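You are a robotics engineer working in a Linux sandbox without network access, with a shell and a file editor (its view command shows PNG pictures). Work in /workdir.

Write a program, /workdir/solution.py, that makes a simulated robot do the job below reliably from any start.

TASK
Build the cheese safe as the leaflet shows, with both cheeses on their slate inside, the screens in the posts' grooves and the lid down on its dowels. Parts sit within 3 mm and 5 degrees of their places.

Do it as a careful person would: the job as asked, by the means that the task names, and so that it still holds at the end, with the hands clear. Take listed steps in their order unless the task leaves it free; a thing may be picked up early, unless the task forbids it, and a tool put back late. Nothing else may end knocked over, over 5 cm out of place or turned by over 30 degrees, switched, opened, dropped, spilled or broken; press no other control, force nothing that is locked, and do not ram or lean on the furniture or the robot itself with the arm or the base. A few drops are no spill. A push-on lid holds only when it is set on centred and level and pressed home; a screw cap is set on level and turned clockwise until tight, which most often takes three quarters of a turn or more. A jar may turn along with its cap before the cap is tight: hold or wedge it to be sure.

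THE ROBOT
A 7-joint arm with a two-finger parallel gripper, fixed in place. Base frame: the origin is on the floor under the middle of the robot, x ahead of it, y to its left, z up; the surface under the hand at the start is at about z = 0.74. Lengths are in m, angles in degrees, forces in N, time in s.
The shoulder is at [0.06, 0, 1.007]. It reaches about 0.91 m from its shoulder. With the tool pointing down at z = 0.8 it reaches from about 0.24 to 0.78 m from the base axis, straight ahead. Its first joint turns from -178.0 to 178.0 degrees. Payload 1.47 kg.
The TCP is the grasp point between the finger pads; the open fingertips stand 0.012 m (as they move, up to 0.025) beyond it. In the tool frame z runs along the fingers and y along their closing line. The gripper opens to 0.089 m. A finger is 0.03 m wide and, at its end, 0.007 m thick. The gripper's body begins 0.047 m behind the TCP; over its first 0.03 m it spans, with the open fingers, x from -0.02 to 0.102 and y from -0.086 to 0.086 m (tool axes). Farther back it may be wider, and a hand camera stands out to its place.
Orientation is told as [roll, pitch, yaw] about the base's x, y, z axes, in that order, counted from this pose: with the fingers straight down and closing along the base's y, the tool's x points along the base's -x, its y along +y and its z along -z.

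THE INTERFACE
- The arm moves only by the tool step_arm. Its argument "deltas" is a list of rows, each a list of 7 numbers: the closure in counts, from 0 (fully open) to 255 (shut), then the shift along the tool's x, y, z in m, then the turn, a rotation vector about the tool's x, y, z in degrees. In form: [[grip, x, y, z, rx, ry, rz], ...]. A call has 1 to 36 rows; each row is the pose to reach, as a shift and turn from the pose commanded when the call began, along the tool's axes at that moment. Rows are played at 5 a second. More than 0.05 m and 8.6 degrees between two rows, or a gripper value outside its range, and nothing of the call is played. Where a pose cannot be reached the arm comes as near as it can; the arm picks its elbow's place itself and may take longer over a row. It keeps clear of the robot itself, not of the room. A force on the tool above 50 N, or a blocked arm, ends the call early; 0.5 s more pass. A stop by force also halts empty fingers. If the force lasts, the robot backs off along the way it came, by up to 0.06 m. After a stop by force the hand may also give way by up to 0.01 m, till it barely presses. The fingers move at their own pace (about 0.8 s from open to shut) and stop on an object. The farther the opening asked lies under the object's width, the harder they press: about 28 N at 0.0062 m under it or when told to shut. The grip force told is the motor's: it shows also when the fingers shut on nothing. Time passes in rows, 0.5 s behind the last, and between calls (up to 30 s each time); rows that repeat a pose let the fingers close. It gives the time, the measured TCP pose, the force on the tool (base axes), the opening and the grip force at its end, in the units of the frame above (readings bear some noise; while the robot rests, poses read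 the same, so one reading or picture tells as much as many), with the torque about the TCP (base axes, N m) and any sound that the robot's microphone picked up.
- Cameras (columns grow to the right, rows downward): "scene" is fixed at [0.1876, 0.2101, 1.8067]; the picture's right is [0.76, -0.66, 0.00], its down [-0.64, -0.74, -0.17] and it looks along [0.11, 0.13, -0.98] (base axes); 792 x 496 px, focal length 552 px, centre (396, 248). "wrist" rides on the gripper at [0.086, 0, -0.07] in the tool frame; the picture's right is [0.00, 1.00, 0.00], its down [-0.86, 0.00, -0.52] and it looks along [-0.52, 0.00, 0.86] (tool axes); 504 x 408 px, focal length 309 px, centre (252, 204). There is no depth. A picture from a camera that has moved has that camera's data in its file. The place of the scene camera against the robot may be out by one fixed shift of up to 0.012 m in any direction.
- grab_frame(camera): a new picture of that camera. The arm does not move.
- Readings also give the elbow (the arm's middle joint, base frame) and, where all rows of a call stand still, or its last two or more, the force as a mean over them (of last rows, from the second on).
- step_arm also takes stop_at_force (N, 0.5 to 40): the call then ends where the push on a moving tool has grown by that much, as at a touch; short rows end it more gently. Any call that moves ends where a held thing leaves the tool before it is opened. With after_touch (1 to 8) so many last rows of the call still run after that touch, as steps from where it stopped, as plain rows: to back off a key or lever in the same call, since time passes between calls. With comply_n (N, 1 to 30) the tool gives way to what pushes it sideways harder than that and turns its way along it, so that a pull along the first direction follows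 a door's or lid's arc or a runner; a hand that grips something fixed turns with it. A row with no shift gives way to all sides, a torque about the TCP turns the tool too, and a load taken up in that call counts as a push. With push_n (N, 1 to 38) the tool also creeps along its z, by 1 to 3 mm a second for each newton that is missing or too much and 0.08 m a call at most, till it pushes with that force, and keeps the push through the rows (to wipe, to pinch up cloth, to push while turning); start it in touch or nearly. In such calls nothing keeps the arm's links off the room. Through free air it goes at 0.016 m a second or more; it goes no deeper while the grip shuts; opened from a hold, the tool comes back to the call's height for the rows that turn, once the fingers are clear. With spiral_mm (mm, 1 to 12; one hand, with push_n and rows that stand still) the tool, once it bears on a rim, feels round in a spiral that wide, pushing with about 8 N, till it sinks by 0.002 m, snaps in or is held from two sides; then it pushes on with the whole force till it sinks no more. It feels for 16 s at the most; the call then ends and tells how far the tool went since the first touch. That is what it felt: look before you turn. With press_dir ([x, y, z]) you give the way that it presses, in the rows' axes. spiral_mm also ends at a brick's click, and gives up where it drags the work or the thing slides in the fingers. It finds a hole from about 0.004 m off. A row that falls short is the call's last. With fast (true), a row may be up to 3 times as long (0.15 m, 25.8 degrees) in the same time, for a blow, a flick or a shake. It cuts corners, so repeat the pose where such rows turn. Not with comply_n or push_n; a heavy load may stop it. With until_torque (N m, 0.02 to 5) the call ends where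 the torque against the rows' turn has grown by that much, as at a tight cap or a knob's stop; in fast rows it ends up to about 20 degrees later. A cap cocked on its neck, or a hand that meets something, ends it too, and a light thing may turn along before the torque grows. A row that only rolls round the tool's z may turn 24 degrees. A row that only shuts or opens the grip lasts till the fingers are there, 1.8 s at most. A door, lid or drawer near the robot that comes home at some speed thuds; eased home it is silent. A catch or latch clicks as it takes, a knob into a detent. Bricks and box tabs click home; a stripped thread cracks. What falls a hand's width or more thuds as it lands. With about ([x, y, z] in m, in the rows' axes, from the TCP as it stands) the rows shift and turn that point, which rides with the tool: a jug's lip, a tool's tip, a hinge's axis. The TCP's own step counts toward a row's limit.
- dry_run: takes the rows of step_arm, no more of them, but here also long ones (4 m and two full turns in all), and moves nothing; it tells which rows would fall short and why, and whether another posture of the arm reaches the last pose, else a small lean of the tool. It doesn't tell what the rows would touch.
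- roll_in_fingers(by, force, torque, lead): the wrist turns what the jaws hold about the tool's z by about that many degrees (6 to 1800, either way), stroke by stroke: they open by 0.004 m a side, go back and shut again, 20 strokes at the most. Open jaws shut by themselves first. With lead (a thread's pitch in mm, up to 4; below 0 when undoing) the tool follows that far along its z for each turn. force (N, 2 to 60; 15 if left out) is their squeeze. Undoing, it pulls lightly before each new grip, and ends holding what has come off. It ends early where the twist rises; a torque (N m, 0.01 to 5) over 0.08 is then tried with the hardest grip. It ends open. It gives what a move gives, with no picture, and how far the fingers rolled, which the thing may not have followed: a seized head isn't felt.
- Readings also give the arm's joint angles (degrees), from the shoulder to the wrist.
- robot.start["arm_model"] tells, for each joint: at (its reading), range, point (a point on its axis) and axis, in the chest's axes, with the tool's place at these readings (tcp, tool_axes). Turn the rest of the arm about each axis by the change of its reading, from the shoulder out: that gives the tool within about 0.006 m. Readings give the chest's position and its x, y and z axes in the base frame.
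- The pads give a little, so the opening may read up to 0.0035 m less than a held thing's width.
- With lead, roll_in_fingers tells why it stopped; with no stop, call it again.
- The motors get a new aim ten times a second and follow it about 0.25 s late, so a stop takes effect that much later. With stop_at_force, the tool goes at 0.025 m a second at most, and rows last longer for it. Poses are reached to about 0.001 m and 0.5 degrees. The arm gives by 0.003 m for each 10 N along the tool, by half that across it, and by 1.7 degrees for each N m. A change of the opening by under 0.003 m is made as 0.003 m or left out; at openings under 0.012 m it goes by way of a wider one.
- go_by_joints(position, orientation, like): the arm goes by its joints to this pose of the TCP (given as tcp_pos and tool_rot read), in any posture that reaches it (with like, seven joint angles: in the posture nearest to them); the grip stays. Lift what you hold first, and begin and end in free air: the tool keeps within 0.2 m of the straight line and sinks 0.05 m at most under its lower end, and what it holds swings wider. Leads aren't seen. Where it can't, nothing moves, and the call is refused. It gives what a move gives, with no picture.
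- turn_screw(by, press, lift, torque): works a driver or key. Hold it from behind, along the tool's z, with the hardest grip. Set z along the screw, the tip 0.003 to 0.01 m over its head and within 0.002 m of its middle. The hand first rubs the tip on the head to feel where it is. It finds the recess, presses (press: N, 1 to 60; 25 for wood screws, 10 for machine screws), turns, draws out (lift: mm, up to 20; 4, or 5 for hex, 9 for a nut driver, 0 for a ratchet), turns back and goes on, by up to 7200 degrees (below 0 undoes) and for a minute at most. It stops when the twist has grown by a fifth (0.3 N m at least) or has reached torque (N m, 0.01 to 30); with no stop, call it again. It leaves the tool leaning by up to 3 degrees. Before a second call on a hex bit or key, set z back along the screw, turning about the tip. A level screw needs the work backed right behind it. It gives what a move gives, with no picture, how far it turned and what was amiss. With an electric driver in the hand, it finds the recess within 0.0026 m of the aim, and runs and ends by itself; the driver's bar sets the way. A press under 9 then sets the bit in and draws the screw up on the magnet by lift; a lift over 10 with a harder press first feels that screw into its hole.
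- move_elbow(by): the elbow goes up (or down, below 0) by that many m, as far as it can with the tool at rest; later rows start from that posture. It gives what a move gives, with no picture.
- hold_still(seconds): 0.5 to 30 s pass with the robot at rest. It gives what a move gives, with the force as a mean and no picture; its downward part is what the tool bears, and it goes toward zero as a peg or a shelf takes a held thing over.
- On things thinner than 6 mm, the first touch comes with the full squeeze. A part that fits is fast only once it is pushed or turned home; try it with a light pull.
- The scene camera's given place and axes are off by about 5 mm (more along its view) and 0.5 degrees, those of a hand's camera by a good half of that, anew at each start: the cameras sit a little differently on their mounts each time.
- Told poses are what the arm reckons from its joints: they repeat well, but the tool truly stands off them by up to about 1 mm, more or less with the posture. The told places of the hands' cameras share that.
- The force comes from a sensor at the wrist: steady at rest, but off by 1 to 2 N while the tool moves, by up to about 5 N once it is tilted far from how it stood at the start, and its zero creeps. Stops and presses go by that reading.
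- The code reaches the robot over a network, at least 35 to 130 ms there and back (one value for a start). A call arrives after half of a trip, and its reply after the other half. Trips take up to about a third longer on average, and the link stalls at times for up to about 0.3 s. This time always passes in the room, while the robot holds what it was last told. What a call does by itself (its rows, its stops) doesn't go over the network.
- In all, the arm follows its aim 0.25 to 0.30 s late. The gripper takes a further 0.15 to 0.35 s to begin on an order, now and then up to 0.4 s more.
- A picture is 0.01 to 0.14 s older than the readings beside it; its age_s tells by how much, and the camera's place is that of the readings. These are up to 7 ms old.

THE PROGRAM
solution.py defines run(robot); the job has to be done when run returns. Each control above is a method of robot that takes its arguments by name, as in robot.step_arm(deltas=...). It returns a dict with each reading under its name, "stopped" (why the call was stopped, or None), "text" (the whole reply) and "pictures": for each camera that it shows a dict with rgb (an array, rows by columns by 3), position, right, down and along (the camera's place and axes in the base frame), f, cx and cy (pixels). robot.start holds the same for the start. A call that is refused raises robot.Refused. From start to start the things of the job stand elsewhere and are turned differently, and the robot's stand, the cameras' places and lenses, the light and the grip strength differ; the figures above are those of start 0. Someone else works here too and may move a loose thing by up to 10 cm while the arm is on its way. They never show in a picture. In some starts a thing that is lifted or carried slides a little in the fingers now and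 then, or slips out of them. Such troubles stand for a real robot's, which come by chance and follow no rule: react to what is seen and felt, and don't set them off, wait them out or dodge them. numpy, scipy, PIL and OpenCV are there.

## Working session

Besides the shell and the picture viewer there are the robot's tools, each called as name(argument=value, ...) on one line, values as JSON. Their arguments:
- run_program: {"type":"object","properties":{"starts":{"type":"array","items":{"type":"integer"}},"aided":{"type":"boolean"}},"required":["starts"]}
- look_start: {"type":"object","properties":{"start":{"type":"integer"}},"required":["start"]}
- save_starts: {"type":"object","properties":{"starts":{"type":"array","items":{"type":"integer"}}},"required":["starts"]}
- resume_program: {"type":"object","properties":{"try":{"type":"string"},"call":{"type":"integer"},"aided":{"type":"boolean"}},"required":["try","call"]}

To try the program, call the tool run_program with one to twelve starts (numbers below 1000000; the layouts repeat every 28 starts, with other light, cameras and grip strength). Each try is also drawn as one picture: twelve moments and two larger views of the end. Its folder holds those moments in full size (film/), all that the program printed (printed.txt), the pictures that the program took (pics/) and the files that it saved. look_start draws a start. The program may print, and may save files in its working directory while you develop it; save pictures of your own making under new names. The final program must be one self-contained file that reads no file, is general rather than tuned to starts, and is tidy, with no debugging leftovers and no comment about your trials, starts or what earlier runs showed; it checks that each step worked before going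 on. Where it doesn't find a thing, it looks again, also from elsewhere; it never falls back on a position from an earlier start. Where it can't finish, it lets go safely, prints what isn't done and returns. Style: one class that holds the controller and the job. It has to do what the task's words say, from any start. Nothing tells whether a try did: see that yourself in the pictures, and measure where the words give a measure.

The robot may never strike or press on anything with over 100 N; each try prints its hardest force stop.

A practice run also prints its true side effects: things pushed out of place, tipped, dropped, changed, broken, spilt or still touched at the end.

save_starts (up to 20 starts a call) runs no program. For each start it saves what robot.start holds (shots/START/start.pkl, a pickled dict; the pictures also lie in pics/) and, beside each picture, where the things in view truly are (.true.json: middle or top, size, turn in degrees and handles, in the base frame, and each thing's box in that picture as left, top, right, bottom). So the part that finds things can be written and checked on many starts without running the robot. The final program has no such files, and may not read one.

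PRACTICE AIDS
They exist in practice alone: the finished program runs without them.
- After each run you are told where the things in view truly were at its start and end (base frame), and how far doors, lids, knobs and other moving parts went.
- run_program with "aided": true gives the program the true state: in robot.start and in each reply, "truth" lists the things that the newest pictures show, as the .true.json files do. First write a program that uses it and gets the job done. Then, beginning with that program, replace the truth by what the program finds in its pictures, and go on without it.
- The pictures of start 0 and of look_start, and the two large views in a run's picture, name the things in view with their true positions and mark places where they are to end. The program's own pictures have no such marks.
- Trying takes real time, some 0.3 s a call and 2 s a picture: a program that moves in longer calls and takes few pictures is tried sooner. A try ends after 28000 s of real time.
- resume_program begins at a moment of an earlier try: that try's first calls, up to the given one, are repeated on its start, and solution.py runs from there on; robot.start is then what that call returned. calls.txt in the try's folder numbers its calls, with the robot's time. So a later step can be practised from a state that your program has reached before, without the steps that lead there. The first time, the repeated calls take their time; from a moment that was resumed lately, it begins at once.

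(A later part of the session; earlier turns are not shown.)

```bash
cd /workdir && cat src/c_vision.py src/d_parts.py
```

```text
# ---------------------------------------------------------------- pictures

# Shades of each colour: its weight, its mean log(R/G), log(G/B) and log(G) against the table's
# own colour, and the lower triangle of the matrix that scales a difference to standard deviations.
PALETTE = np.array([
    (YELLOW, 0.95, 0.00, -0.01, 0.01, 52, -3.9, 13.5, 6.8, 2.0, 5.7),
    (YELLOW, 0.05, 0.07, -0.10, -0.63, 22, 0.0, 7.0, 1.5, 1.5, 4.0),
    (WOOD, 0.88, 0.06, -0.49, -0.09, 47, -10.9, 17.5, 6.5, 3.8, 5.0),
    (WOOD, 0.12, 0.15, -0.35, -0.95, 21, -6.1, 7.1, 1.2, 0.6, 2.3),
    (GREEN, 0.90, -0.30, -0.67, -0.16, 28, -2.6, 20.0, 0.7, 4.4, 4.6),
    (GREEN, 0.10, -0.24, -0.59, -0.77, 19, -7.3, 12.6, 0.4, -1.2, 2.7),
    (GREY, 1.00, -0.16, -0.86, -0.78, 35, -1.1, 25.0, 1.5, 1.6, 3.8),
    (WHITE, 1.00, -0.11, -0.74, 0.22, 46, -1.7, 23.0, 4.7, 4.7, 5.0),
    (ORANGE, 0.85, 0.30, -0.22, -0.29, 28, -15.6, 15.1, 6.4, 2.6, 4.0),
    (ORANGE, 0.05, 0.35, -0.26, -1.09, 18, -5.8, 10.3, 0.6, 0.2, 3.2),
    (ORANGE, 0.10, 0.12, -0.38, 0.28, 28, -15.6, 15.1, 6.4, 2.6, 6.0),
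    (DARK, 1.00, 0.00, -0.70, -1.80, 6.7, 0.0, 4.0, 0.0, 0.0, 3.3),
    (FLOOR, 1.00, 0.15, -0.61, -0.87, 18, -5.8, 10.7, 1.6, -0.4, 3.6)], np.float32)


def colour_features(rgb):
    log = np.log(cv2.GaussianBlur(rgb.astype(np.float32), (0, 0), 0.8) + 6)
    return np.dstack([log[..., 0] - log[..., 1], log[..., 1] - log[..., 2], log[..., 1]])


def colour_shares(rgb):
    """For each pixel, how likely it is to show each colour of the palette."""
    features = colour_features(rgb)
    table = (features[..., 1] > 0.66) & (features[..., 0] < 0.25) & (features[..., 2] > 4.2)
    features -= np.median(features[table], 0) if table.mean() > 0.02 else np.float32((0.15, 0.84, 5.08))
    likelihood = np.zeros(rgb.shape[:2] + (FLOOR + 1,), np.float32)
    for shade in PALETTE:
        scale = np.zeros((3, 3), np.float32)
        scale[np.tril_indices(3)] = shade[5:]
        cost = (((features - shade[2:5]) @ scale) ** 2).sum(-1)
        likelihood[..., int(shade[0])] += shade[1] * np.linalg.det(scale) * (1 + cost / 8) ** -5.5
    return likelihood / (likelihood.sum(-1, keepdims=True) + 0.5)


def project(view, points):
    local = (points - view.camera[:3, 3]) @ view.camera[:3, :3]
    return local[..., :2] / np.maximum(local[..., 2:], 0.005) * view.focal + view.centre


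def make_view(picture, tool, opening, correction):
    """A picture with its camera's pose, its colours and the pixels that the fingers leave free."""
    camera = pose(*picture["position"])
    axes = np.c_[picture["right"], picture["down"], picture["along"]]
    camera[:3, :3] = Rotation.from_matrix(axes).as_matrix()
    view = SimpleNamespace(
        told=camera, camera=camera @ correction, tool=tool, focal=picture["f"],
        centre=np.array([picture["cx"], picture["cy"]]) - 0.5,
        tones=np.sqrt(picture["rgb"].astype(np.float32)), shares=colour_shares(picture["rgb"]))
    view.free = np.pad(np.ones(np.subtract(view.tones.shape[:2], 4), np.uint8), 2)
    for corners in finger_boxes(opening):
        pixels = project(view, apply(tool, corners))
        cv2.fillConvexPoly(view.free, cv2.convexHull(pixels.round().astype(np.int32)), 0)
    return view


def pixel_index(view, pixels):
    rows, columns = view.free.shape
    return (np.clip(pixels[..., 1] + 0.5, 0, rows - 1).astype(int),
            np.clip(pixels[..., 0] + 0.5, 0, columns - 1).astype(int))


def colour_score(model, poses, views):
    """How well the colours in the views agree with the part at each of the poses (1 at best)."""
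    total = 0
    for colour, weight, points in model.probes:
        world, agree, seen = apply(poses, points), 0, 0
        for view in views:
            index = pixel_index(view, project(view, world))
            share, free = view.shares[..., colour][index], view.free[index]
            agree, seen = agree + free * (share if weight > 0 else 1 - share), seen + free
        total += abs(weight) * np.log(0.05 + ((agree + 0.04) / (seen + 0.1)).mean(-1))
    return np.exp(total / sum(abs(weight) for _, weight, _ in model.probes))


def evolve(score, candidates, spread, rng, climbers=128):
    """The best row found by letting the best candidates climb, ever fewer and in ever finer steps."""
    values = score(candidates)
    while climbers:
        parents = candidates[np.argsort(-values)[:climbers]]
        jitter = rng.normal(size=(climbers, 8 + 400 // climbers, len(spread))) * spread
        jitter[:, 0] = 0
        tried = parents[:, None] + jitter
        results = score(tried.reshape(-1, len(spread))).reshape(climbers, -1)
        candidates, values = tried[np.arange(climbers), results.argmax(1)], results.max(1)
        climbers, spread = climbers // 2, spread * 0.75
    return candidates[0]


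def search(model, T, views, span, rng, count, taken=()):
    """Yields poses within the span around T whose colours fit: the best first, and none on a taken place."""
    def score(steps):
        poses = T @ motion(steps)
        values = np.concatenate([colour_score(model, part, views) for part in np.array_split(poses, len(poses) // 4000 + 1)])
        for other, where in taken:
            values *= (abs(apply(inv(where), poses[:, :3, 3])[:, :2]) > other.corners.max(0)[:2] + 0.01).any(1)
        return values
    span = np.asarray(span, float)
    spread = np.minimum(span / 2, [0.009] * 3 + [8] * 3)
    candidates = rng.uniform(-1, 1, (count, 6)) * span
    for _ in range(3):
        best = evolve(score, candidates, spread, rng)
        if score(best[None]) < 0.55:
            return
        yield T @ motion(best)
        candidates = candidates[norm(candidates[:, :3] - best[:3], axis=1) > 0.04]


def hidden(points, eye, model, T):
    """Which of the points the part at T hides from the eye."""
    back = inv(T)
    near = apply(back, points) @ model.planes[:, :3].T + model.planes[:, 3] + 2e-4
    far = apply(back, eye[None]) @ model.planes[:, :3].T + model.planes[:, 3] + 2e-4
    crossing = near / (near - far + 1e-12)
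    enter = np.maximum.reduceat(np.where(near > far, crossing, 0), model.first_planes, 1)
    leave = np.minimum.reduceat(np.where(near > far, 1, crossing), model.first_planes, 1)
    return (leave > np.maximum(enter, 0)).any(1)


REACH_PX = np.arange(-20, 20.1, 0.5)


def edge_evidence(model, T, view, others):
    """The part's visible edge points, and how much the picture looks like that edge at each offset."""
    eye = view.camera[:3, 3]
    points = apply(T, model.points)
    faces = model.faces @ T[:3, :3].T
    facing = (faces * (eye - points)[:, None]).sum(-1)
    rim = facing[:, 0] * facing[:, 1] < 0
    crease = (facing.min(1) > 0) & ((faces[:, 0] * faces[:, 1]).sum(1) < 0.8)
    pixels = project(view, points)
    keep = np.flatnonzero((rim | crease) & (view.free[pixel_index(view, pixels)] > 0))
    for other, where in [(model, T), *others]:
        keep = keep[~hidden(points[keep], eye, other, where)]
    tangents = model.tangents[keep] @ T[:3, :3].T
    across = np.cross(tangents, points[keep] - eye)
    usable = norm(across, axis=1) > 0.15 * norm(points[keep] - eye, axis=1)
    keep, across = keep[usable], across[usable]
    if len(keep) < 8:
        return None
    across *= np.where((across * faces[keep].sum(1)).sum(1) < 0, -1, 1)[:, None]
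    normals = (across @ view.camera[:3, :3])[:, :2]
    normals /= norm(normals, axis=1, keepdims=True)
    lines = (pixels[keep, None] + normals[:, None] * REACH_PX[:, None]).astype(np.float32)
    sideways = (normals[:, None, ::-1] * (1, -1)).astype(np.float32)
    tones = sum(cv2.remap(view.tones, lines + k * sideways, None, cv2.INTER_LINEAR) for k in (-1, 0, 1)) / 3
    contrast = gaussian_filter1d(norm(np.roll(tones, -2, 1) - np.roll(tones, 2, 1), axis=2), 1.0, axis=1)
    index = pixel_index(view, lines)
    own = view.shares[index + (model.colours[keep, None],)]
    inner, outer = np.roll(own, 4, 1), np.roll(own, -4, 1)
    fitting = (0.3 + 0.7 * inner) * np.where(rim[keep, None], 1 - 0.4 * outer, 0.2 + 0.4 * outer)
    peaks = (contrast == maximum_filter1d(contrast, 5, axis=1)) & (contrast > 0.25) & (view.free[index] > 0)
    peaks[:, :5] = peaks[:, -5:] = False
    before, after = np.roll(contrast, 1, 1), np.roll(contrast, -1, 1)
    offsets = REACH_PX + 0.25 * (after - before) / np.maximum(2 * contrast - before - after, 1e-6)
    return SimpleNamespace(view=view, points=model.points[keep], pixels=pixels[keep], normals=normals, rim=rim[keep],
                           strength=peaks * fitting * contrast / (contrast + 0.8), offsets=offsets,
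                           slack=np.maximum(1.2, 0.0005 * view.focal / norm(points[keep] - eye, axis=1)))


def sensitivity(edges, T, frame):
    """Pixels that each edge point moves along its normal per m and degree of a step in the frame."""
    view, points = edges.view, apply(T, edges.points)
    local = apply(inv(view.camera), points)
    slope = np.c_[edges.normals, -(edges.normals * local[:, :2]).sum(1) / local[:, 2]] * view.focal / local[:, 2:]
    slope = slope @ view.camera[:3, :3].T @ frame[:3, :3]
    return np.c_[slope, np.radians(np.cross(apply(inv(frame), points), slope))]


def nearest_edges(edges, T, window):
    """Offset from each edge point at T to the best picture edge within the window, and its weight."""
    moved = ((project(edges.view, apply(T, edges.points)) - edges.pixels) * edges.normals).sum(1)
    gaps = edges.offsets - moved[:, None]
    weights = edges.strength / (1 + (gaps / window) ** 2) ** 2
    pick = np.arange(len(gaps)), weights.argmax(1)
    return gaps[pick], weights[pick]


def solve(rows, gaps, weights, spread, so_far):
    """Weighted least-squares step, with the whole step held to the given spread."""
    rows = rows * spread
    prior = np.divide(so_far, spread, out=np.zeros(len(spread)), where=spread > 0)
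    return spread * np.linalg.solve(rows.T @ (rows * weights[:, None]) + np.eye(len(spread)),
                                    rows.T @ (weights * gaps) - prior)


def fit(model, start, views, spread, rng, others=(), frame=None):
    """Lays the part's edges on the pictures' edges. Gives the pose and the share of edges found.

    The spread tells how far the pose may be off along and about the frame's axes.
    """
    frame = start if frame is None else frame
    spread, step = np.asarray(spread, float), np.zeros(6)
    T = start
    for scale in (1.0, 0.4, 0.0):
        found = [e for e in (edge_evidence(model, T, view, others) for view in views) if e]
        if not found:
            return start, 0.0
        rows = np.vstack([sensitivity(e, T, frame) for e in found])
        if scale:
            blurred = gaussian_filter1d(np.vstack([e.strength for e in found]), 1.5 + 1.5 * scale, axis=1)

            def score(steps):
                index = np.clip(2 * (steps @ rows.T - REACH_PX[0]) + 0.5, 0, len(REACH_PX) - 1).astype(int)
                strain = (((step + steps) / np.maximum(spread, 1e-9)) ** 2).sum(1)
                return blurred[np.arange(len(rows)), index].mean(1) / (1 + 0.02 * strain)
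            step = step + evolve(score, rng.normal(size=(1500, 6)) * spread * scale, spread * scale / 3, rng, 8)
        for window in (2.0, 1.5, 1.0, 1.0, 1.0):
            T = frame @ motion(step) @ inv(frame) @ start
            gaps, weights = np.hstack([nearest_edges(e, T, window) for e in found])
            step = step + solve(rows, gaps, weights, spread, step)
        T = frame @ motion(step) @ inv(frame) @ start
    rim, slack = np.concatenate([e.rim for e in found]), np.concatenate([e.slack for e in found])
    return T, float(((abs(gaps) < slack) & (weights > 0.08 / slack))[rim].sum() / (rim.sum() + 5))


def camera_correction(model, T, views, rng, others=()):
    """The error in the wrist camera's told place, from views of one part lying on the table."""
    found = []
    for view in views:
        own, share = fit(model, T, [view], (0.005, 0.005, 0.003, 0.3, 0.3, 1), rng, others)
        edges = edge_evidence(model, own, view, others)
        if share > 0.6 and edges.rim.sum() > 180:
            gaps, edges.weights = nearest_edges(edges, own, 1.0)
            edges.targets = edges.pixels + edges.normals * gaps[:, None]
            found.append(edges)
    spread = np.array([0.01, 0.01, 0, 0, 0, 2] + [0.004] * 3 + [0.4] * 3)
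    step = np.zeros(12)
    for _ in range(6 if found else 0):
        now = T @ motion(step[:6])
        for e in found:
            e.view.camera = e.view.told @ motion(step[6:])
        rows = np.vstack([np.c_[sensitivity(e, now, now), -sensitivity(e, now, e.view.camera)] for e in found])
        gaps = np.concatenate([((e.targets - project(e.view, apply(now, e.points))) * e.normals).sum(1) for e in found])
        step += solve(rows, gaps, np.concatenate([e.weights for e in found]), spread, step)
    return motion(step[6:]), T @ motion(step[:6]), len(found)


def label_score(T, views):
    """How blue the middle of the front face looks, for the base at T."""
    points = apply(T, np.vstack([along((-0.03, -0.088, z), (0.03, -0.088, z), 0.003) for z in (0.007, 0.013)]))
    scores = [-9.0]
    for view in views:
        towards = view.camera[:3, 3] - points.mean(0)
        index = pixel_index(view, project(view, points))
        if -T[:3, 1] @ towards > 0.12 * norm(towards) and view.free[index].all():
            scores.append(np.mean(view.tones[index] @ (-1, 0, 1)))
    return max(scores)


# ---------------------------------------------------------------- the kit

REACH = 0.643
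SLIDE = 0.035
ON_TABLE = (0.003, 0.003, 0, 0, 0, 2)


def thing(name, model, carrier=None, place=None, play=ON_TABLE, **handling):
    """Something on the table.

    carrier, place: what it stands in, and where in that it starts.
    play: how far its pose may differ from the expected one, along and about its own axes.
    Parts also have these:
    grasps: poses of the tool in the part's frame, each with a cost.
    width, opening, squeeze: its size between the pads, and the openings to come with and to hold with.
    wobble: how far it may shift in the fingers, along and about the tool's axes.
    seats: its equally good places in the base's frame.
    draw: the straight pull that frees it from where it stands.
    approach, entry: heights over its seat for the first and the last look.
    push: the force that seats it; snug: whether it goes into or onto something.
    """
    return SimpleNamespace(name=name, model=model, carrier=carrier, place=place, play=play, pose=None, **handling)


def grasps_from_above(height, turn, leans, lift=0.0):
    return [(pose(z=height + lift * abs(lean) / 20, yaw=yaw, pitch=lean) @ DOWN, abs(lean) / 10)
            for yaw in range(0, 360, turn) for lean in sorted({*leans, *(-a for a in leans)})]


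def turned(x, y, z, turn, first=0):
    return [pose(x, y, z, yaw) for yaw in range(first, first + 360, turn)]


def make_posts(holder):
    model = post_shape()
    return [thing("post", model, holder, pose(*at, BOARD), (0.0015, 0.0015, 0.0003, 0.5, 0.5, 1),
                  grasps=grasps_from_above(0.091, 90, (0, 8, 16)), width=0.024, opening=0.042, squeeze=0,
                  wobble=(0.0015, 0.0007, 0.001, 0.3, 1, 0.7), seats=[], draw=0.018,
                  approach=0.02 + SLIDE, entry=0.017, push=8, snug=True, leeway=0.002) for at in HOLDER_SOCKETS]


def make_slate():
    return thing("slate", slate_shape(), grasps=grasps_from_above(0.067, 90, (0, 15)), width=0.018, opening=0.045,
                 squeeze=0, wobble=(0.002, 0.001, 0.001, 0.7, 1.5, 3), seats=turned(0, 0, BOARD, 180), draw=0.02,
                 approach=POST_TOP + 0.02, entry=0.012, push=4, snug=False, leeway=0.0022)


def make_cheese(name, model, width, x, turn):
    return thing(name, model, grasps=grasps_from_above(0.026, turn, (0, 12, 24), 0.003), width=width, opening=0.068,
                 squeeze=width - 0.0018, wobble=(0.002, 0.001, 0.001, 1, 1.5, 1), draw=0.02,
                 seats=turned(x, 0, BOARD + SLATE_THICKNESS, turn), approach=0.085, entry=0.012, push=3, snug=False, leeway=0.0022)


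def make_screen(name, model, rack, slot):
    return thing(name, model, rack, pose(0, slot, RACK_FLOOR), (0.003, 0.001, 0.0003, 0.7, 0.1, 0.5),
                 grasps=grasps_from_above(SCREEN_HEIGHT - 0.011, 180, (0, 12)), width=0.006, opening=0.022, squeeze=0,
                 wobble=(0.001, 0.0006, 0.0004, 0.3, 0.5, 0.5), seats=[], draw=0.026,
                 approach=POST_TOP + 0.025, entry=POST_TOP + 0.005, push=10, snug=True, leeway=0.0045)


def make_lid():
    return thing("lid", lid_shape(), grasps=grasps_from_above(0.045, 30, (0, 8, 16, 24, 32), 0.003), width=0.03,
                 opening=0.06, squeeze=0, wobble=(0.002, 0.001, 0.001, 0.7, 1.5, 2), draw=0.02,
                 seats=turned(0, 0, BOARD + POST_BODY, 180), approach=0.02 + SLIDE, entry=0.017, push=12, snug=True, leeway=0.0025)
```

```bash
cd /workdir && sed -n 1,260p src/e_job.py
```

```text
class CheeseSafeBuilder:
    """Drives the arm and does the job. A step that goes wrong raises RuntimeError and is tried again."""

    def __init__(self, robot):
        self.robot = robot
        self.rng = np.random.default_rng(0)
        self.correction = np.eye(4)
        self.closure = 0
        self.held = self.in_hand = None
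        self.note(robot.start)
        self.aim = self.tool

        self.base = thing("base", base_shape(), play=(0.0015, 0.0015, 0, 0, 0, 0.7))
        self.holder = thing("post holder", holder_shape())
        self.rack = thing("screen rack", rack_shape())
        self.posts = make_posts(self.holder)
        self.slate = make_slate()
        self.cheeses = [make_cheese("round cheese", round_shape(), 0.044, -0.038, 30),
                        make_cheese("square cheese", square_shape(), 0.042, 0.038, 90)]
        kinds = [("short screen", screen_shape(0.058))] * 2 + [("long screen", screen_shape(0.078))] * 2
        self.screens = [make_screen(*kind, self.rack, slot) for kind, slot in zip(kinds, RACK_SLOTS)]
        self.lid = make_lid()
        self.parts = [*self.posts, self.slate, *self.cheeses, *self.screens, self.lid]
        self.things = [self.base, self.holder, self.rack, *self.parts]

    # ------------------------------------------------------------ arm

    def note(self, reply):
        self.reading = reply
        roll, pitch, yaw = reply["tool_rot"]
        self.tool = pose(*reply["tcp_pos"], yaw, pitch, roll) @ DOWN
        if self.held:
            self.held.pose = self.tool @ self.in_hand

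    def play(self, poses, **options):
        """Sends the tool through the poses; tells whether it got to the last one."""
        for first in range(0, len(poses), 20):
            batch = poses[first:first + 20]
            rows = [[self.closure, *map(float, step_between(self.aim, T))] for T in batch]
            self.note(self.robot.step_arm(deltas=rows, **options))
            if self.reading["stopped"] or "out of reach" in self.reading["text"]:
                self.aim = self.tool
                return False
            miss = step_between(batch[-1], self.tool)
            self.aim = batch[-1] @ motion(0.3 * miss) if norm(miss[:3]) < 0.002 else batch[-1]
        return True

    def reachable(self, T):
        """The pose, leaned outward about the held part's foot as far as the arm's reach demands."""
        pivot = pose(*(T @ self.in_hand if self.held else T)[:3, 3], azimuth(T))
        for lean in np.arange(0, 45, 0.25):
            leaned = pivot @ pose(pitch=-lean) @ inv(pivot) @ T
            if stretch(leaned) < REACH:
                break
        return leaned

    def within_reach(self, poses):
        eased = [self.aim]
        for T in poses:
            eased += line(eased[-1], self.reachable(T), 0.048)
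        return eased[1:]

    def follow(self, poses):
        """A move through free air, ending at rest."""
        if not self.play(self.within_reach(poses + poses[-1:])):
            raise RuntimeError(f"the arm was stopped ({self.reading['stopped'] or 'out of reach'})")

    def move(self, T, pace=0.03):
        self.follow(line(self.aim, T, pace))

    def feel(self, T, force):
        """A slow move that ends at a touch; tells whether it got all the way."""
        return self.play(self.within_reach(line(self.aim, T, 0.01)), stop_at_force=force)

    def safe_height(self, T):
        """The height at which the tool, turned as in T, and its load pass over everything."""
        top = max([apply(t.pose, t.model.corners)[:, 2].max() for t in self.others(self.held)] + [TABLE + 0.15])
        if self.held:
            return top + SLIDE + max(0.025, T[2, 3] - apply(T @ self.in_hand, self.held.model.corners)[:, 2].min())
        return top + 0.05

    def travel(self, goal):
        """Up, round and down to the goal, or straight there if it is close by."""
        step = step_between(self.aim, goal)
        if norm((goal - self.aim)[:2, 3]) < 0.012 and norm(step[3:]) < 10:
            return self.move(goal)
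        height = max(self.safe_height(self.aim), self.safe_height(goal))
        up, over = (at_height(T, max(height, T[2, 3])) for T in (self.aim, goal))
        self.follow(line(self.aim, up, 0.025) + swing(up, over, 0.63) + line(over, goal, 0.03))

    def unwind(self, T):
        """Goes to a pose high over the table by the joints, ending with the elbow up."""
        angles = Rotation.from_matrix((T @ DOWN)[:3, :3]).as_euler("xyz", degrees=True)
        self.note(self.robot.go_by_joints(position=T[:3, 3].tolist(), orientation=angles.tolist(),
                                          like=[float(azimuth(T)), 10, 0, 90, 0, 80, float(twist(T))]))
        self.aim = self.tool

    def set_opening(self, opening):
        """The fingers go to this opening during the next move."""
        self.closure = int(np.clip(round(255 * (1 - opening / FULL_OPENING)), 0, 255))

    def grip(self, opening):
        self.set_opening(opening)
        self.play([self.aim])

    def holding(self):
        """Whether the part is still between the fingers."""
        if self.held and (abs(self.reading["opening"] - self.held.width) > 0.004 or self.reading["gripper_force"] < 1):
            self.held = None
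        return self.held is not None

    # ------------------------------------------------------------ eyes

    def look(self):
        picture = self.robot.grab_frame(camera="wrist")["pictures"]["wrist"]
        return make_view(picture, self.tool, self.reading["opening"], self.correction)

    def members(self, carrier):
        return [t for t in self.things if t.carrier is carrier]

    def others(self, *left_out):
        return [t for t in self.things if t.pose is not None and not any(t is u for u in left_out)]

    def shape_of(self, item):
        """The shape to look for, and the things in it: holder and rack go together with what they hold."""
        members = [] if item is self.base else self.members(item)
        places = [m.place if item.pose is None else inv(item.pose) @ m.pose for m in members]
        return group([(item.model, np.eye(4)), *zip((m.model for m in members), places)]), [item, *members]

    def settle(self, item, T):
        """Takes T as the item's pose; what stands in it goes along."""
        for member in self.members(item):
            member.pose = T @ (member.place if item.pose is None else inv(item.pose) @ member.pose)
        item.pose = T

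    def match(self, item, starts, views, spread, axes=None):
        """The best edge fit of the item from any of the starting poses, and the share of edges found."""
        model, own = self.shape_of(item)
        others = [(t.model, t.pose) for t in self.others(*own) if distance(t.pose, starts[0]) < 0.3]
        return max((fit(model, T, views, spread, self.rng, others, axes) for T in starts), key=lambda f: f[1])

    def confirm(self, item, views):
        """Whether the item is seen about where it was; its pose is brought up to date."""
        T, share = self.match(item, [item.pose], views, item.play)
        if share < 0.5 or (item is not self.base and colour_score(item.model, T[None], views)[0] < 0.5):
            return False
        self.settle(item, T)
        return True

    def discover(self, item, views, near=None):
        """Looks for an item that rests on the table: all over it, or within a hand's length of a pose."""
        model, own = self.shape_of(item)
        taken = [(t.model, t.pose) for t in self.others(*own) if t.carrier is None]
        centre, span, count = ((0.3, 0.3), 0.6, 80000) if near is None else (near[:2, 3], 0.13, 12000)
        T, share = None, 0.5
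        for guess in search(model, pose(*centre, TABLE), views, (span, span, 0, 0, 0, 180), self.rng, count, taken):
            starts = [guess @ pose(yaw=yaw) for yaw in (0, 20, -20, 90)]
            T, share = max((T, share), self.match(item, starts, views, (0.005, 0.005, 0, 0, 0, 4)), key=lambda f: f[1])
            if share > 0.65:
                break
        if T is None:
            return False
        if item.pose is not None and item is self.base and abs(wrap(heading(T) - heading(item.pose))) > 90:
            T = T @ pose(yaw=180)
        item.carrier = None
        self.settle(item, T)
        return True

    def overhead(self, r, bearing):
        """A view straight down from high over the table."""
        self.travel(polar(np.clip(r - 0.04, 0.36, 0.6), bearing, 1.11, lean=28))
        return self.look()

    def sweep(self, r=0.55, bearings=(90, 58, 26, -6)):
        return [self.overhead(r, bearing) for bearing in bearings]

    def find(self, item):
        """Looks for an item from over its last place, then over the whole table from two distances."""
        if item.pose is not None:
            views = [self.overhead(radius(item.pose), azimuth(item.pose))]
            if self.discover(item, views, item.pose):
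                return
        for r, bearings in ((0.48, (-25, 5, 35, 65, 95)), (0.64, (105, 80, 55, 30, 5, -20))):
            if self.discover(item, self.sweep(r, bearings)):
                return
        raise LookupError(f"the {item.name} is nowhere to be seen")

    def survey(self):
        """Finds the base, corrects the camera's place on it, and then finds the rest."""
        self.set_opening(FULL_OPENING)
        self.unwind(polar(0.51, 90, 1.11, lean=28))
        views = self.sweep()
        if not self.discover(self.base, views):
            self.find(self.base)
        views += self.calibrate(views)
        for item in (self.lid, self.rack, self.slate, self.holder, *self.cheeses):
            if not self.discover(item, views[:4]):
                self.find(item)

    def calibrate(self, earlier):
        """Views the base from three sides, for the camera's true place and for the side with the label."""
        views = []
        for yaws, out, height in (((90, 70, 110), 0.07, 0.97), ((0, 180), 0.04, 0.93), ((-90, -70, -110), 0.07, 0.97)):
            choices = [at_height(self.base.pose, height) @ pose(yaw=yaw) @ pose(out, yaw=180) @ DOWN for yaw in yaws]
            self.travel(min(choices, key=lambda T: max(abs(twist(T)), 160)))
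            views.append(self.look())
        self.correction, self.base.pose, used = camera_correction(self.base.model, self.base.pose, earlier + views, self.rng)
        if used < 3:
            raise LookupError("the base isn't seen clearly")
        for view in earlier + views:
            view.camera = view.told @ self.correction
        self.base.pose = max((self.base.pose @ pose(yaw=yaw) for yaw in (0, 180)),
                             key=lambda T: label_score(T, earlier + views))
        return views

    def sight(self, part, view):
        """Whether the view shows a part that isn't held, where it was or nearby."""
        if part.carrier and not self.confirm(part.carrier, [view]) and part.carrier is not self.base:
            return self.discover(part.carrier, [view], part.carrier.pose) and self.confirm(part, [view])
        return self.confirm(part, [view])

    def sight_held(self):
        """Measures how the part sits in the fingers, and where the base is."""
        if not self.holding():
            raise RuntimeError("it slipped out")
        part, view = self.held, self.look()
        T, share = self.match(part, [part.pose], [view], part.wobble, view.tool)
        slides = [raised(part.pose, -s) for s in np.arange(0.004, SLIDE + 0.005, 0.005)]
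        slid, slid_share = self.match(part, slides, [view], np.add(part.wobble, (0, 0, 0.002, 0, 0, 0)), view.tool)
        if slid_share > share + 0.06:
            T, share = slid, slid_share
        if share > 0.5:
            part.pose, self.in_hand = T, inv(view.tool) @ T
        if part is not self.lid:
            self.confirm(self.base, [view])
        return share > 0.5

    # ------------------------------------------------------------ handling

    def effort(self, tool, part, rise):
        """How awkward a pose of the tool is: for the arm's reach, for its last joint, and for lack of room."""
        cost = 500 * max(0.0, stretch(raised(tool, rise)) - REACH) + (twist(tool) / 180) ** 2
        cost += max(0.0, abs(twist(tool)) - 160)
        points = apply(tool, hand_points(part.opening))
        for other in self.others(part):
            if distance(other.pose, tool) < 0.3:
                cost += 4 * max(0.0, 1 - clearance(points, other.model, other.pose) / 0.008) ** 2
        return cost

    def best_seat(self, part, grasp):
        return min(((self.effort(self.base.pose @ seat @ grasp, part, part.entry / 2), k)
                    for k, seat in enumerate(part.seats)))

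    def choose_grasp(self, part):
        """The grasp that suits both taking the part and putting it in its place."""
        options = sorted(((cost + self.effort(part.pose @ grasp, part, 0.01) + norm(step_between(self.aim, part.pose @ grasp)[3:]) / 400, k)
                          for k, (grasp, cost) in enumerate(part.grasps)))
        best = min(options[:10], key=lambda o: o[0] + self.best_seat(part, part.grasps[o[1]][0])[0])
        return part.grasps[best[1]][0]
```

```bash
cd /workdir && sed -n 260,500p src/e_job.py; cat src/z_dev.py build.sh rp.py digest.py
```

```text
        return part.grasps[best[1]][0]

    def approach(self, part):
        """Brings the open hand over the part and follows it until it is seen to stay; gives the grasp."""
        self.set_opening(part.opening)
        for _ in range(8):
            before, grasp = part.pose, self.choose_grasp(part)
            self.travel(raised(part.pose @ grasp, 0.07))
            if not self.sight(part, self.look()):
                self.recover(part)
            elif distance(before, part.pose) < 0.008:
                return grasp
        raise RuntimeError("it doesn't stay in view")

    def recover(self, part):
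        if part.place is None:
            return self.find(part)
        views = [self.overhead(radius(part.pose), azimuth(part.pose) + a) for a in (-8, 8)]
        carrier = self.holder if part.name == "post" else self.rack
        self.confirm(carrier, views)
        part.pose, part.carrier = carrier.pose @ part.place, carrier
        if not self.confirm(part, views):
            raise LookupError("fallen")

    def take(self, part):
        """Grips the part and draws it from where it stands."""
        grasp = self.approach(part)
        if part.carrier is self.rack and stretch(part.pose @ grasp) > REACH + 0.008:
            grasp = self.bring_nearer(part)
        else:
            before = part.pose
            self.move(raised(part.pose @ grasp, 0.055))
            if not self.feel(part.pose @ grasp, 5) and distance(self.tool, part.pose @ grasp) > 0.004:
                raise RuntimeError("the fingers met something")
            if part.carrier is None and not (self.sight(part, self.look()) and distance(before, part.pose) < 0.003):
                raise RuntimeError("it has moved")
        self.close_on(part, part.pose)
        if not self.feel(raised(self.aim, part.draw), 15) and self.holding():
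            self.feel(raised(self.aim, part.draw), 25)
        part.carrier = None
        if not self.holding():
            raise RuntimeError("it slipped out")

    def close_on(self, part, T):
        self.in_hand = inv(self.tool) @ T
        self.grip(part.squeeze)
        self.held = part
        if not self.holding():
            raise RuntimeError("the fingers didn't get it")

    def bring_nearer(self, screen):
        """Pinches a screen that is out of upright reach, stands it on a nearer wall of the rack, and
        slides the fingers down over it."""
        upright = min((grasp for grasp, cost in screen.grasps if cost == 0), key=lambda g: abs(twist(screen.pose @ g)))
        top = screen.pose @ pose(z=SCREEN_HEIGHT) @ pose(*-upright[:3, 3]) @ upright
        pinches = [top @ pose(roll=side * lean) @ pose(z=-0.018) for lean in range(35) for side in (1, -1)]
        pinch = next((T for T in pinches if stretch(raised(T, 0.03)) < REACH), None)
        stands = [self.rack.pose @ pose(0, y, RACK_TOP, heading(inv(self.rack.pose) @ screen.pose)) for y in RACK_WALLS]
        stands = [T for T in stands if stretch(T @ upright) < REACH - 0.004]
        if pinch is None or not stands:
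            raise LookupError(f"the {screen.name} is out of reach")
        stand = min(stands, key=lambda T: distance(T, screen.pose))
        self.move(raised(pinch, 0.03))
        if not self.feel(pinch, 5) and distance(self.tool, pinch) > 0.003:
            raise RuntimeError("the fingers met something")
        self.close_on(screen, pinch @ pose(z=0.018) @ DOWN @ pose(z=-SCREEN_HEIGHT))
        self.move(raised(pinch, 0.03), 0.005)
        screen.carrier = None
        hold = stand @ upright @ pose(z=-0.029)
        self.move(raised(hold, 0.012), 0.012)
        self.feel(raised(hold, -0.005), 3)
        if not self.holding():
            raise RuntimeError("it slipped out")
        self.held, screen.pose = None, stand
        self.grip(0.013)
        self.move(stand @ upright, 0.01)
        return upright

    def route(self, start, end):
        """Places, 1 cm apart, along a short bent line that keeps away from everything but the two boards."""
        standing = self.others(self.held, self.base, self.holder)
        tree = KDTree(np.vstack([apply(t.pose, t.model.points)[:, :2] for t in standing]))

        def corners(bends):
            return np.stack(np.broadcast_arrays(start, bends[..., :2], bends[..., 2:], end), -2)

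        def score(bends):
            legs = np.diff(corners(bends), axis=1)
            places = corners(bends)[:, :3, None] + legs[:, :, None] * np.linspace(0, 1, 16)[:, None]
            crowding = np.maximum(0, 0.045 - tree.query(places, distance_upper_bound=0.05)[0]).mean(-1)
            return -(norm(legs, axis=2) * (1 + 2000 * crowding)).sum(1)

        straight = np.r_[(2 * start + end) / 3, (start + 2 * end) / 3]
        tries = straight + self.rng.normal(size=(400, 4)) * self.rng.uniform(0, 0.3, (400, 1)) * norm(end - start)
        bent = corners(evolve(score, tries, np.full(4, 0.05 * norm(end - start)), self.rng, 16))
        return np.vstack([along(a, b, 0.01) for a, b in zip(bent, bent[1:])] + [end])

    def carry_low(self, goal):
        """Takes a post to the goal just above the boards, so that it has nowhere to fall from.

        Its foot is looked at before it moves off, once past its socket, and before the base's edge.
        """
        post = self.held
        for leg in range(8):
            if not self.sight_held():
                raise RuntimeError("it isn't seen in the fingers")
            places = self.route(post.pose[:2, 3], goal[:2, 3])
            end = goal @ inv(self.in_hand)
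            turn = azimuth(end) - azimuth(self.aim) - twist(end) + twist(self.aim)
            poses = [pose(*xy, goal[2, 3], heading(goal) - turn * left)
                     for xy, left in zip(places, np.linspace(1, 0, len(places)))]
            by_base = [clearance(at_height(T, TABLE)[None, :3, 3], self.base.model, self.base.pose) < 0.025 for T in poses]
            count = 4 if leg == 0 else by_base.index(True) if by_base.index(True) > 3 else len(poses)
            if self.play(self.within_reach([T @ inv(self.in_hand) for T in poses[:count]]), stop_at_force=3):
                if count >= len(poses):
                    return
        raise RuntimeError("its way is blocked")

    def put(self, part):
        """Carries the held part to its seat, lines it up by sight, seats it and lets go."""
        seat = part.seats[self.best_seat(part, inv(self.in_hand))[1]]

        def tool_at(height):
            return raised(self.base.pose @ seat, height) @ inv(self.in_hand)

        if part.name == "post" and tilt(self.aim) < 3:
            self.carry_low(raised(self.base.pose @ seat, part.entry + 0.001))
        else:
            self.travel(tool_at(part.approach))
            if not self.sight_held():
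                raise RuntimeError("it isn't seen in the fingers")
            self.move(tool_at(max(part.entry, part.approach - SLIDE / 2)), 0.015)
        for _ in range(3):
            if not self.feel(tool_at(part.entry), 5):
                self.move(raised(self.aim, 0.01))
            self.sight_held()
            if displacement(part.model, part.pose, self.reachable(tool_at(part.entry)) @ self.in_hand) < 0.001:
                break
        self.move(tool_at(part.entry), 0.01)
        self.feel(tool_at(-0.0015 * part.push - 0.003), part.push)
        if part.snug and self.tool[2, 3] - tool_at(0)[2, 3] > 0.002:
            self.work_in(part, tool_at)
        if not self.holding():
            raise RuntimeError("it slipped out")
        if self.tool[2, 3] - tool_at(0)[2, 3] > 0.005:
            self.move(tool_at(part.approach), 0.01)
            raise RuntimeError("it doesn't go home")
        self.let_go(part)
        return seat

    def work_in(self, part, tool_at):
        """The part stopped short of its seat: feels round for the way in, and presses."""
        self.sight_held()
        if self.tool[2, 3] - tool_at(0)[2, 3] > 0.002:
            down = (-self.aim[2, :3]).tolist()
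            self.play([self.aim] * 2, push_n=part.push + 6, spiral_mm=3, press_dir=down)
            self.aim = self.tool
            self.feel(tool_at(-0.0015 * part.push - 0.003), part.push)

    def let_go(self, part):
        self.held = None
        self.grip(part.opening)
        self.move(raised(self.aim, 0.07), 0.015)

    def check(self, part, seat):
        """Whether the part, let go of, is seen to sit in its place."""
        view = self.look()
        self.confirm(self.base, [view])
        target = self.base.pose @ seat
        spread = (0.002, 0.002, 0.002, 0.7, 0.7, 1) if part.snug else (0.002, 0.002, 0, 0, 0, 2)
        part.pose, share = self.match(part, [target, raised(target, 0.005)] if part.snug else [target], [view], spread)
        off = step_between(target, part.pose)
        part.carrier = self.base
        return share > 0.5 and norm(off[:3]) < part.leeway and norm(off[3:]) < 3

    def install(self, part):
        """Takes and places a part until it is seen in its place."""
        for _ in range(8):
            try:
                if not self.holding():
                    self.take(part)
                if self.check(part, self.put(part)):
                    return
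            except RuntimeError as mishap:
                print(f"{part.name}: {mishap}; trying again")
                if not self.holding():
                    self.let_go(part)
                    if part.carrier is None:
                        self.recover(part)
        raise LookupError(f"the {part.name} won't go into its place")

    # ------------------------------------------------------------ the job

    def assign_seats(self):
        """Posts and screens each get a place of their own; the far ones are filled first."""
        def far_first(places):
            return sorted(places, key=lambda seats: -radius(self.base.pose @ seats[0]))
        self.posts.sort(key=lambda post: distance(post.pose, self.base.pose))
        self.parts[:4] = self.posts
        corners = far_first([turned(*at, BOARD, 90) for at in SOCKETS])
        ends = far_first([turned(x, 0, BOARD, 180, 90) for x in (-0.085, 0.085)])
        sides = far_first([turned(0, y, BOARD, 180) for y in (-0.065, 0.065)])
        for part, seats in zip(self.posts + self.screens, corners + ends + sides):
            part.seats = seats

    def stand_down(self):
        """Sets down what is still held, and takes the hand up clear of the work."""
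        if self.holding():
            self.feel(raised(self.aim, -0.2), 4)
            self.let_go(self.held)
        self.move(at_height(self.aim, max(self.aim[2, 3], 1.03)))

    def run(self):
        left = self.parts
        try:
            self.survey()
            self.assign_seats()
            while left:
                self.install(left[0])
                left = left[1:]
        except (LookupError, RuntimeError, self.robot.Refused) as trouble:
            print(f"Stopped: {trouble}.")
        try:
            self.stand_down()
        except (RuntimeError, self.robot.Refused) as trouble:
            print(f"The hand may not be clear: {trouble}.")
        print("Not in place: " + ", ".join(part.name for part in left) if left else "The cheese safe is built.")


def run(robot):
    CheeseSafeBuilder(robot).run()


# ======== development only
import builtins, pickle, time, traceback
np.set_printoptions(precision=2, suppress=True, linewidth=200)
_LOG = open('log.txt', 'w')
def log(*a): builtins.print(*a, file=_LOG, flush=True)
def print(*a): log('PRINT', *a); builtins.print(*a)
K = CheeseSafeBuilder
NAMES = {'base': 'cheese safe base', 'post holder': 'post holder', 'screen rack': 'screen holder', 'post': 'grooved post', 'slate': 'cheese slate', 'lid': 'cheese safe lid'}
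S = SimpleNamespace(n=0, truth=[], calls=0)
def _mm(d): return np.r_[d[:3] * 1000, d[3:]].round(1)
def _truth(item, T):
    c = [t for t in S.truth if t['name'] == NAMES.get(item.name, item.name)]
    if not c: return ''
    mid = apply(T, ((item.model.corners.min(0) + item.model.corners.max(0)) / 2)[None])[0]
    t = min(c, key=lambda t: norm(mid - t['centre']))
    return f"| vs truth {((mid - t['centre']) * 1000).round(1)} yaw {wrap(heading(T) - t['yaw'], 90):.1f} tilt {t['tilt']}"
def _wrap(name, after=None, before=None):
    f = getattr(K, name)
    def g(self, *a, **k):
        if before: before(self, *a, **k)
        r = f(self, *a, **k)
        if after: after(self, r, *a, **k)
        return r
    setattr(K, name, g)
def _look(self):
    o = self.robot.grab_frame(camera='wrist'); S.truth = o.get('truth', []); S.n += 1; S.calls += 1
    pic = o['pictures']['wrist']
    pickle.dump(dict(pictures={'wrist': {k: v for k, v in pic.items() if k != 'rgb'}}, truth=S.truth, corr=self.correction, held=self.held.name if self.held else None,
                     reading={k: v for k, v in self.reading.items() if k != 'pictures'}, things=[(t.name, t.pose) for t in self.things]), open(f'L{S.n:03d}.pkl', 'wb'))
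    cv2.imwrite(f'L{S.n:03d}.png', pic['rgb'][..., ::-1])
    log(f'  look {S.n} call {S.calls} t={self.reading["t"]} z={self.tool[2,3]:.3f} r={radius(self.tool):.3f} tw={twist(self.tool):.0f} tilt={tilt(self.tool):.0f} J3={self.reading["joint angles"][2]:.0f} open={self.reading["opening"]} gf={self.reading["gripper_force"]}')
    return make_view(pic, self.tool, self.reading['opening'], self.correction)
K.look = _look
def _note(self, r, reply):
    if reply is not self.robot.start: S.calls += 1
    if reply.get('sound'): log('  SOUND', reply['sound'], 't', reply['t'])
_wrap('note', _note)
def _play(self, r, poses, **k):
    if not r or k.get('push_n'):
        log('  stop', self.reading['stopped'], k, 'short', _mm(step_between(self.tool, poses[-1])), 'F', self.reading['force'], 'open', self.reading['opening'], 't', self.reading['t'], 'call', S.calls)
        if k.get('push_n') or not self.reading['stopped']: log('     ', self.reading['text'][:300].replace('\n', ' '))
_wrap('play', _play)
_wrap('match', lambda s, r, item, starts, *a: log(f'    match {item.name} q={r[1]:.2f} moved', _mm(step_between(starts[0], r[0])), _truth(item, r[0])))
_wrap('confirm', lambda s, r, item, views: r or log('    NOT confirmed', item.name, colour_score(item.model, item.pose[None], views)))
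_wrap('discover', lambda s, r, item, *a: log('    discover', item.name, r, None if item.pose is None else (item.pose[:3, 3].round(3).tolist(), round(heading(item.pose)))))
_wrap('sight_held', lambda s, r: s.held and log('    HELD', s.held.name, r, _mm(step_between(DOWN, s.in_hand))[:3], 'tilt', round(tilt(s.in_hand), 1), 'foot z', round(s.held.pose[2, 3] - TABLE, 4), 'T', s.reading['wrist_torque']))
_wrap('calibrate', lambda s, r, e: log('  correction', _mm(step_between(np.eye(4), s.correction)), 'base yaw', round(heading(s.base.pose), 1), 'label', [round(float(label_score(s.base.pose @ pose(yaw=y), e + r)), 2) for y in (0, 180)]))
_wrap('install', None, lambda s, p: log('==', p.name, 't', s.reading['t'], 'call', S.calls))
_wrap('choose_grasp', lambda s, g, p: log(f'  grasp tilt {tilt(g):.0f} effort {s.effort(p.pose @ g, p, .01):.2f} seat {s.best_seat(p, g)[0]:.2f} stretch {stretch(p.pose @ g):.3f}'))
_wrap('grip', lambda s, r, w: log(f'  grip {w:.4f} ->', s.reading['opening'], s.reading['gripper_force'], 'F', s.reading['force']))
_wrap('let_go', None, lambda s, p: log('  let go; in base', _mm(step_between(s.base.pose, p.pose))[:3]))
_wrap('check', lambda s, r, p, seat: log('  CHECK', p.name, r, _mm(step_between(s.base.pose @ seat, p.pose))))
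for _n in ('bring_nearer', 'work_in', 'recover', 'find'): _wrap(_n, None, lambda s, p, *a, _n=_n: log('  >>', _n, p.name))
def run(robot):
    try: CheeseSafeBuilder(robot).run()
    except Exception: log(traceback.format_exc()); raise
#!/bin/bash
cd /workdir; cat src/[a-e]_*.py > final.py
if [ "$1" = final ]; then cp final.py solution.py; else cat final.py src/z_dev.py > solution.py; fi
python -c "import ast;ast.parse(open('solution.py').read())" && wc -l final.py
"""offline replay helpers"""
import pickle,glob,time,sys,os
exec(''.join(open(f).read() for f in sorted(glob.glob('/workdir/src/[a-e]_*.py'))))
np.set_printoptions(precision=2,suppress=True,linewidth=190)
NAMES = {'base': 'cheese safe base', 'post holder': 'post holder', 'screen rack': 'screen holder', 'post': 'grooved post', 'slate': 'cheese slate', 'lid': 'cheese safe lid'}
def builder():
    return CheeseSafeBuilder(SimpleNamespace(start=dict(tool_rot=[0,0,0],tcp_pos=[.3,.3,1],opening=.08)))
def rec(d,n): return pickle.load(open(f'{d}/L{n:03d}.pkl','rb'))
def count(d): return len(glob.glob(d+'/L*.pkl'))
def L(d,n,corr=None):
    o=rec(d,n);r=o['reading'];a=r['tool_rot']
    pic=dict(o['pictures']['wrist'],rgb=cv2.imread(f'{d}/L{n:03d}.png')[...,::-1].copy())
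    v=make_view(pic,pose(*r['tcp_pos'],a[2],a[1],a[0])@DOWN,r['opening'],rec(d,count(d))['corr'] if corr is None else corr)
    v.rgb,v.o,v.truth,v.reading=pic['rgb'],o,o['truth'],r
    return v
def restore(b,v):
    left=list(b.things)
    for name,T in v.o['things']:
        t=next(t for t in left if t.name==name);left=[u for u in left if u is not t];t.pose=T
    b.tool=b.aim=v.tool;b.reading=v.reading
def tpose(t):
    z=t['centre'][2]-0.058 if t['name']=='grooved post' else t['foot_top_z'][0]
    return pose(*t['centre'][:2],z,t['yaw'])
def truths(vs,name):
    out=[]
    for v in vs:
        for t in v.truth:
            if t['name']==NAMES.get(name,name) and not any(norm(np.subtract(t['centre'],u['centre']))<.003 for u in out): out.append(t)
    return out
def mm(A,B,sym=180):
    d=step_between(A,B);return np.r_[d[:3]*1000,d[3:5],wrap(d[5],sym)].round(1)
def overlay(v,items,others=(),size=700,crop=True,pad=10):
    es=[edge_evidence(m,T,v,[o for o in list(others)+list(items) if o[1] is not T]) for m,T in items];es=[e for e in es if e]
    if not es: return v.rgb[...,::-1].copy()
    uv=np.vstack([e.pixels for e in es]);H,W=v.free.shape
    lo=np.clip(uv.min(0)-pad,0,[W-20,H-20]).astype(int) if crop else np.array([0,0]);hi=np.clip(uv.max(0)+pad,20,[W,H]).astype(int) if crop else np.array([W,H])
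    s=size/(hi-lo).max()
    im=cv2.resize(v.rgb[lo[1]:hi[1],lo[0]:hi[0],::-1],None,fx=s,fy=s,interpolation=cv2.INTER_CUBIC)
    for e in es:
        for p,r in zip((e.pixels-lo+.5)*s-.5,e.rim): cv2.circle(im,(int(round(p[0])),int(round(p[1]))),1,(255,0,255) if r else (255,255,0),-1)
    return im
def sheet(ims,name,cols=3):
    h=max(i.shape[0] for i in ims); w=max(i.shape[1] for i in ims)
    ims=[cv2.copyMakeBorder(i,0,h-i.shape[0],0,w-i.shape[1],0) for i in ims]
    while len(ims)%cols: ims.append(ims[0]*0)
    cv2.imwrite(name,np.vstack([np.hstack(ims[i:i+cols]) for i in range(0,len(ims),cols)]))
COL=np.array([(0,220,220),(90,140,200),(80,200,80),(120,100,100),(255,255,255),(0,100,255),(0,0,0),(40,40,110)])
def classes(v): return np.clip(v.shares@COL+np.maximum(0,1-v.shares.sum(-1))[...,None]*np.array([255,0,255]),0,255).astype(np.uint8)
def runs(*pre): return sorted((d for p in pre for d in glob.glob(f'/workdir/runs/{p}_start*')),key=lambda d:(d.split('_')[0],int(d.split('start')[1])))
import sys,re,glob
for d in sys.argv[1:]:
    L=open(d+'/log.txt').read().split('\n'); part=''; out=[]; chk=[]
    for i,l in enumerate(L):
        if l.startswith('=='): part=l
        elif l.startswith('PRINT') or l.startswith('  >>') or 'NOT confirmed' in l or ('CHECK' in l and 'False' in l) or ('discover' in l and 'False' in l) or 'SOUND' in l or 'Traceback' in l or 'Error' in l or ('  stop' in l and 'as much as was asked' not in l):
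            n=[x for x in L[:i] if x.startswith('  look')]; k=n[-1].split()[1] if n else ''
            l=re.sub(r'; the commanded pose[^{)]*','',l)
            out.append(f'  [{part[3:].split(" t ")[0]} L{k}] {l.strip()[:170]}')
    print(d, len([x for x in L if x.startswith('  look')]),'looks'); print('\n'.join(out))
```

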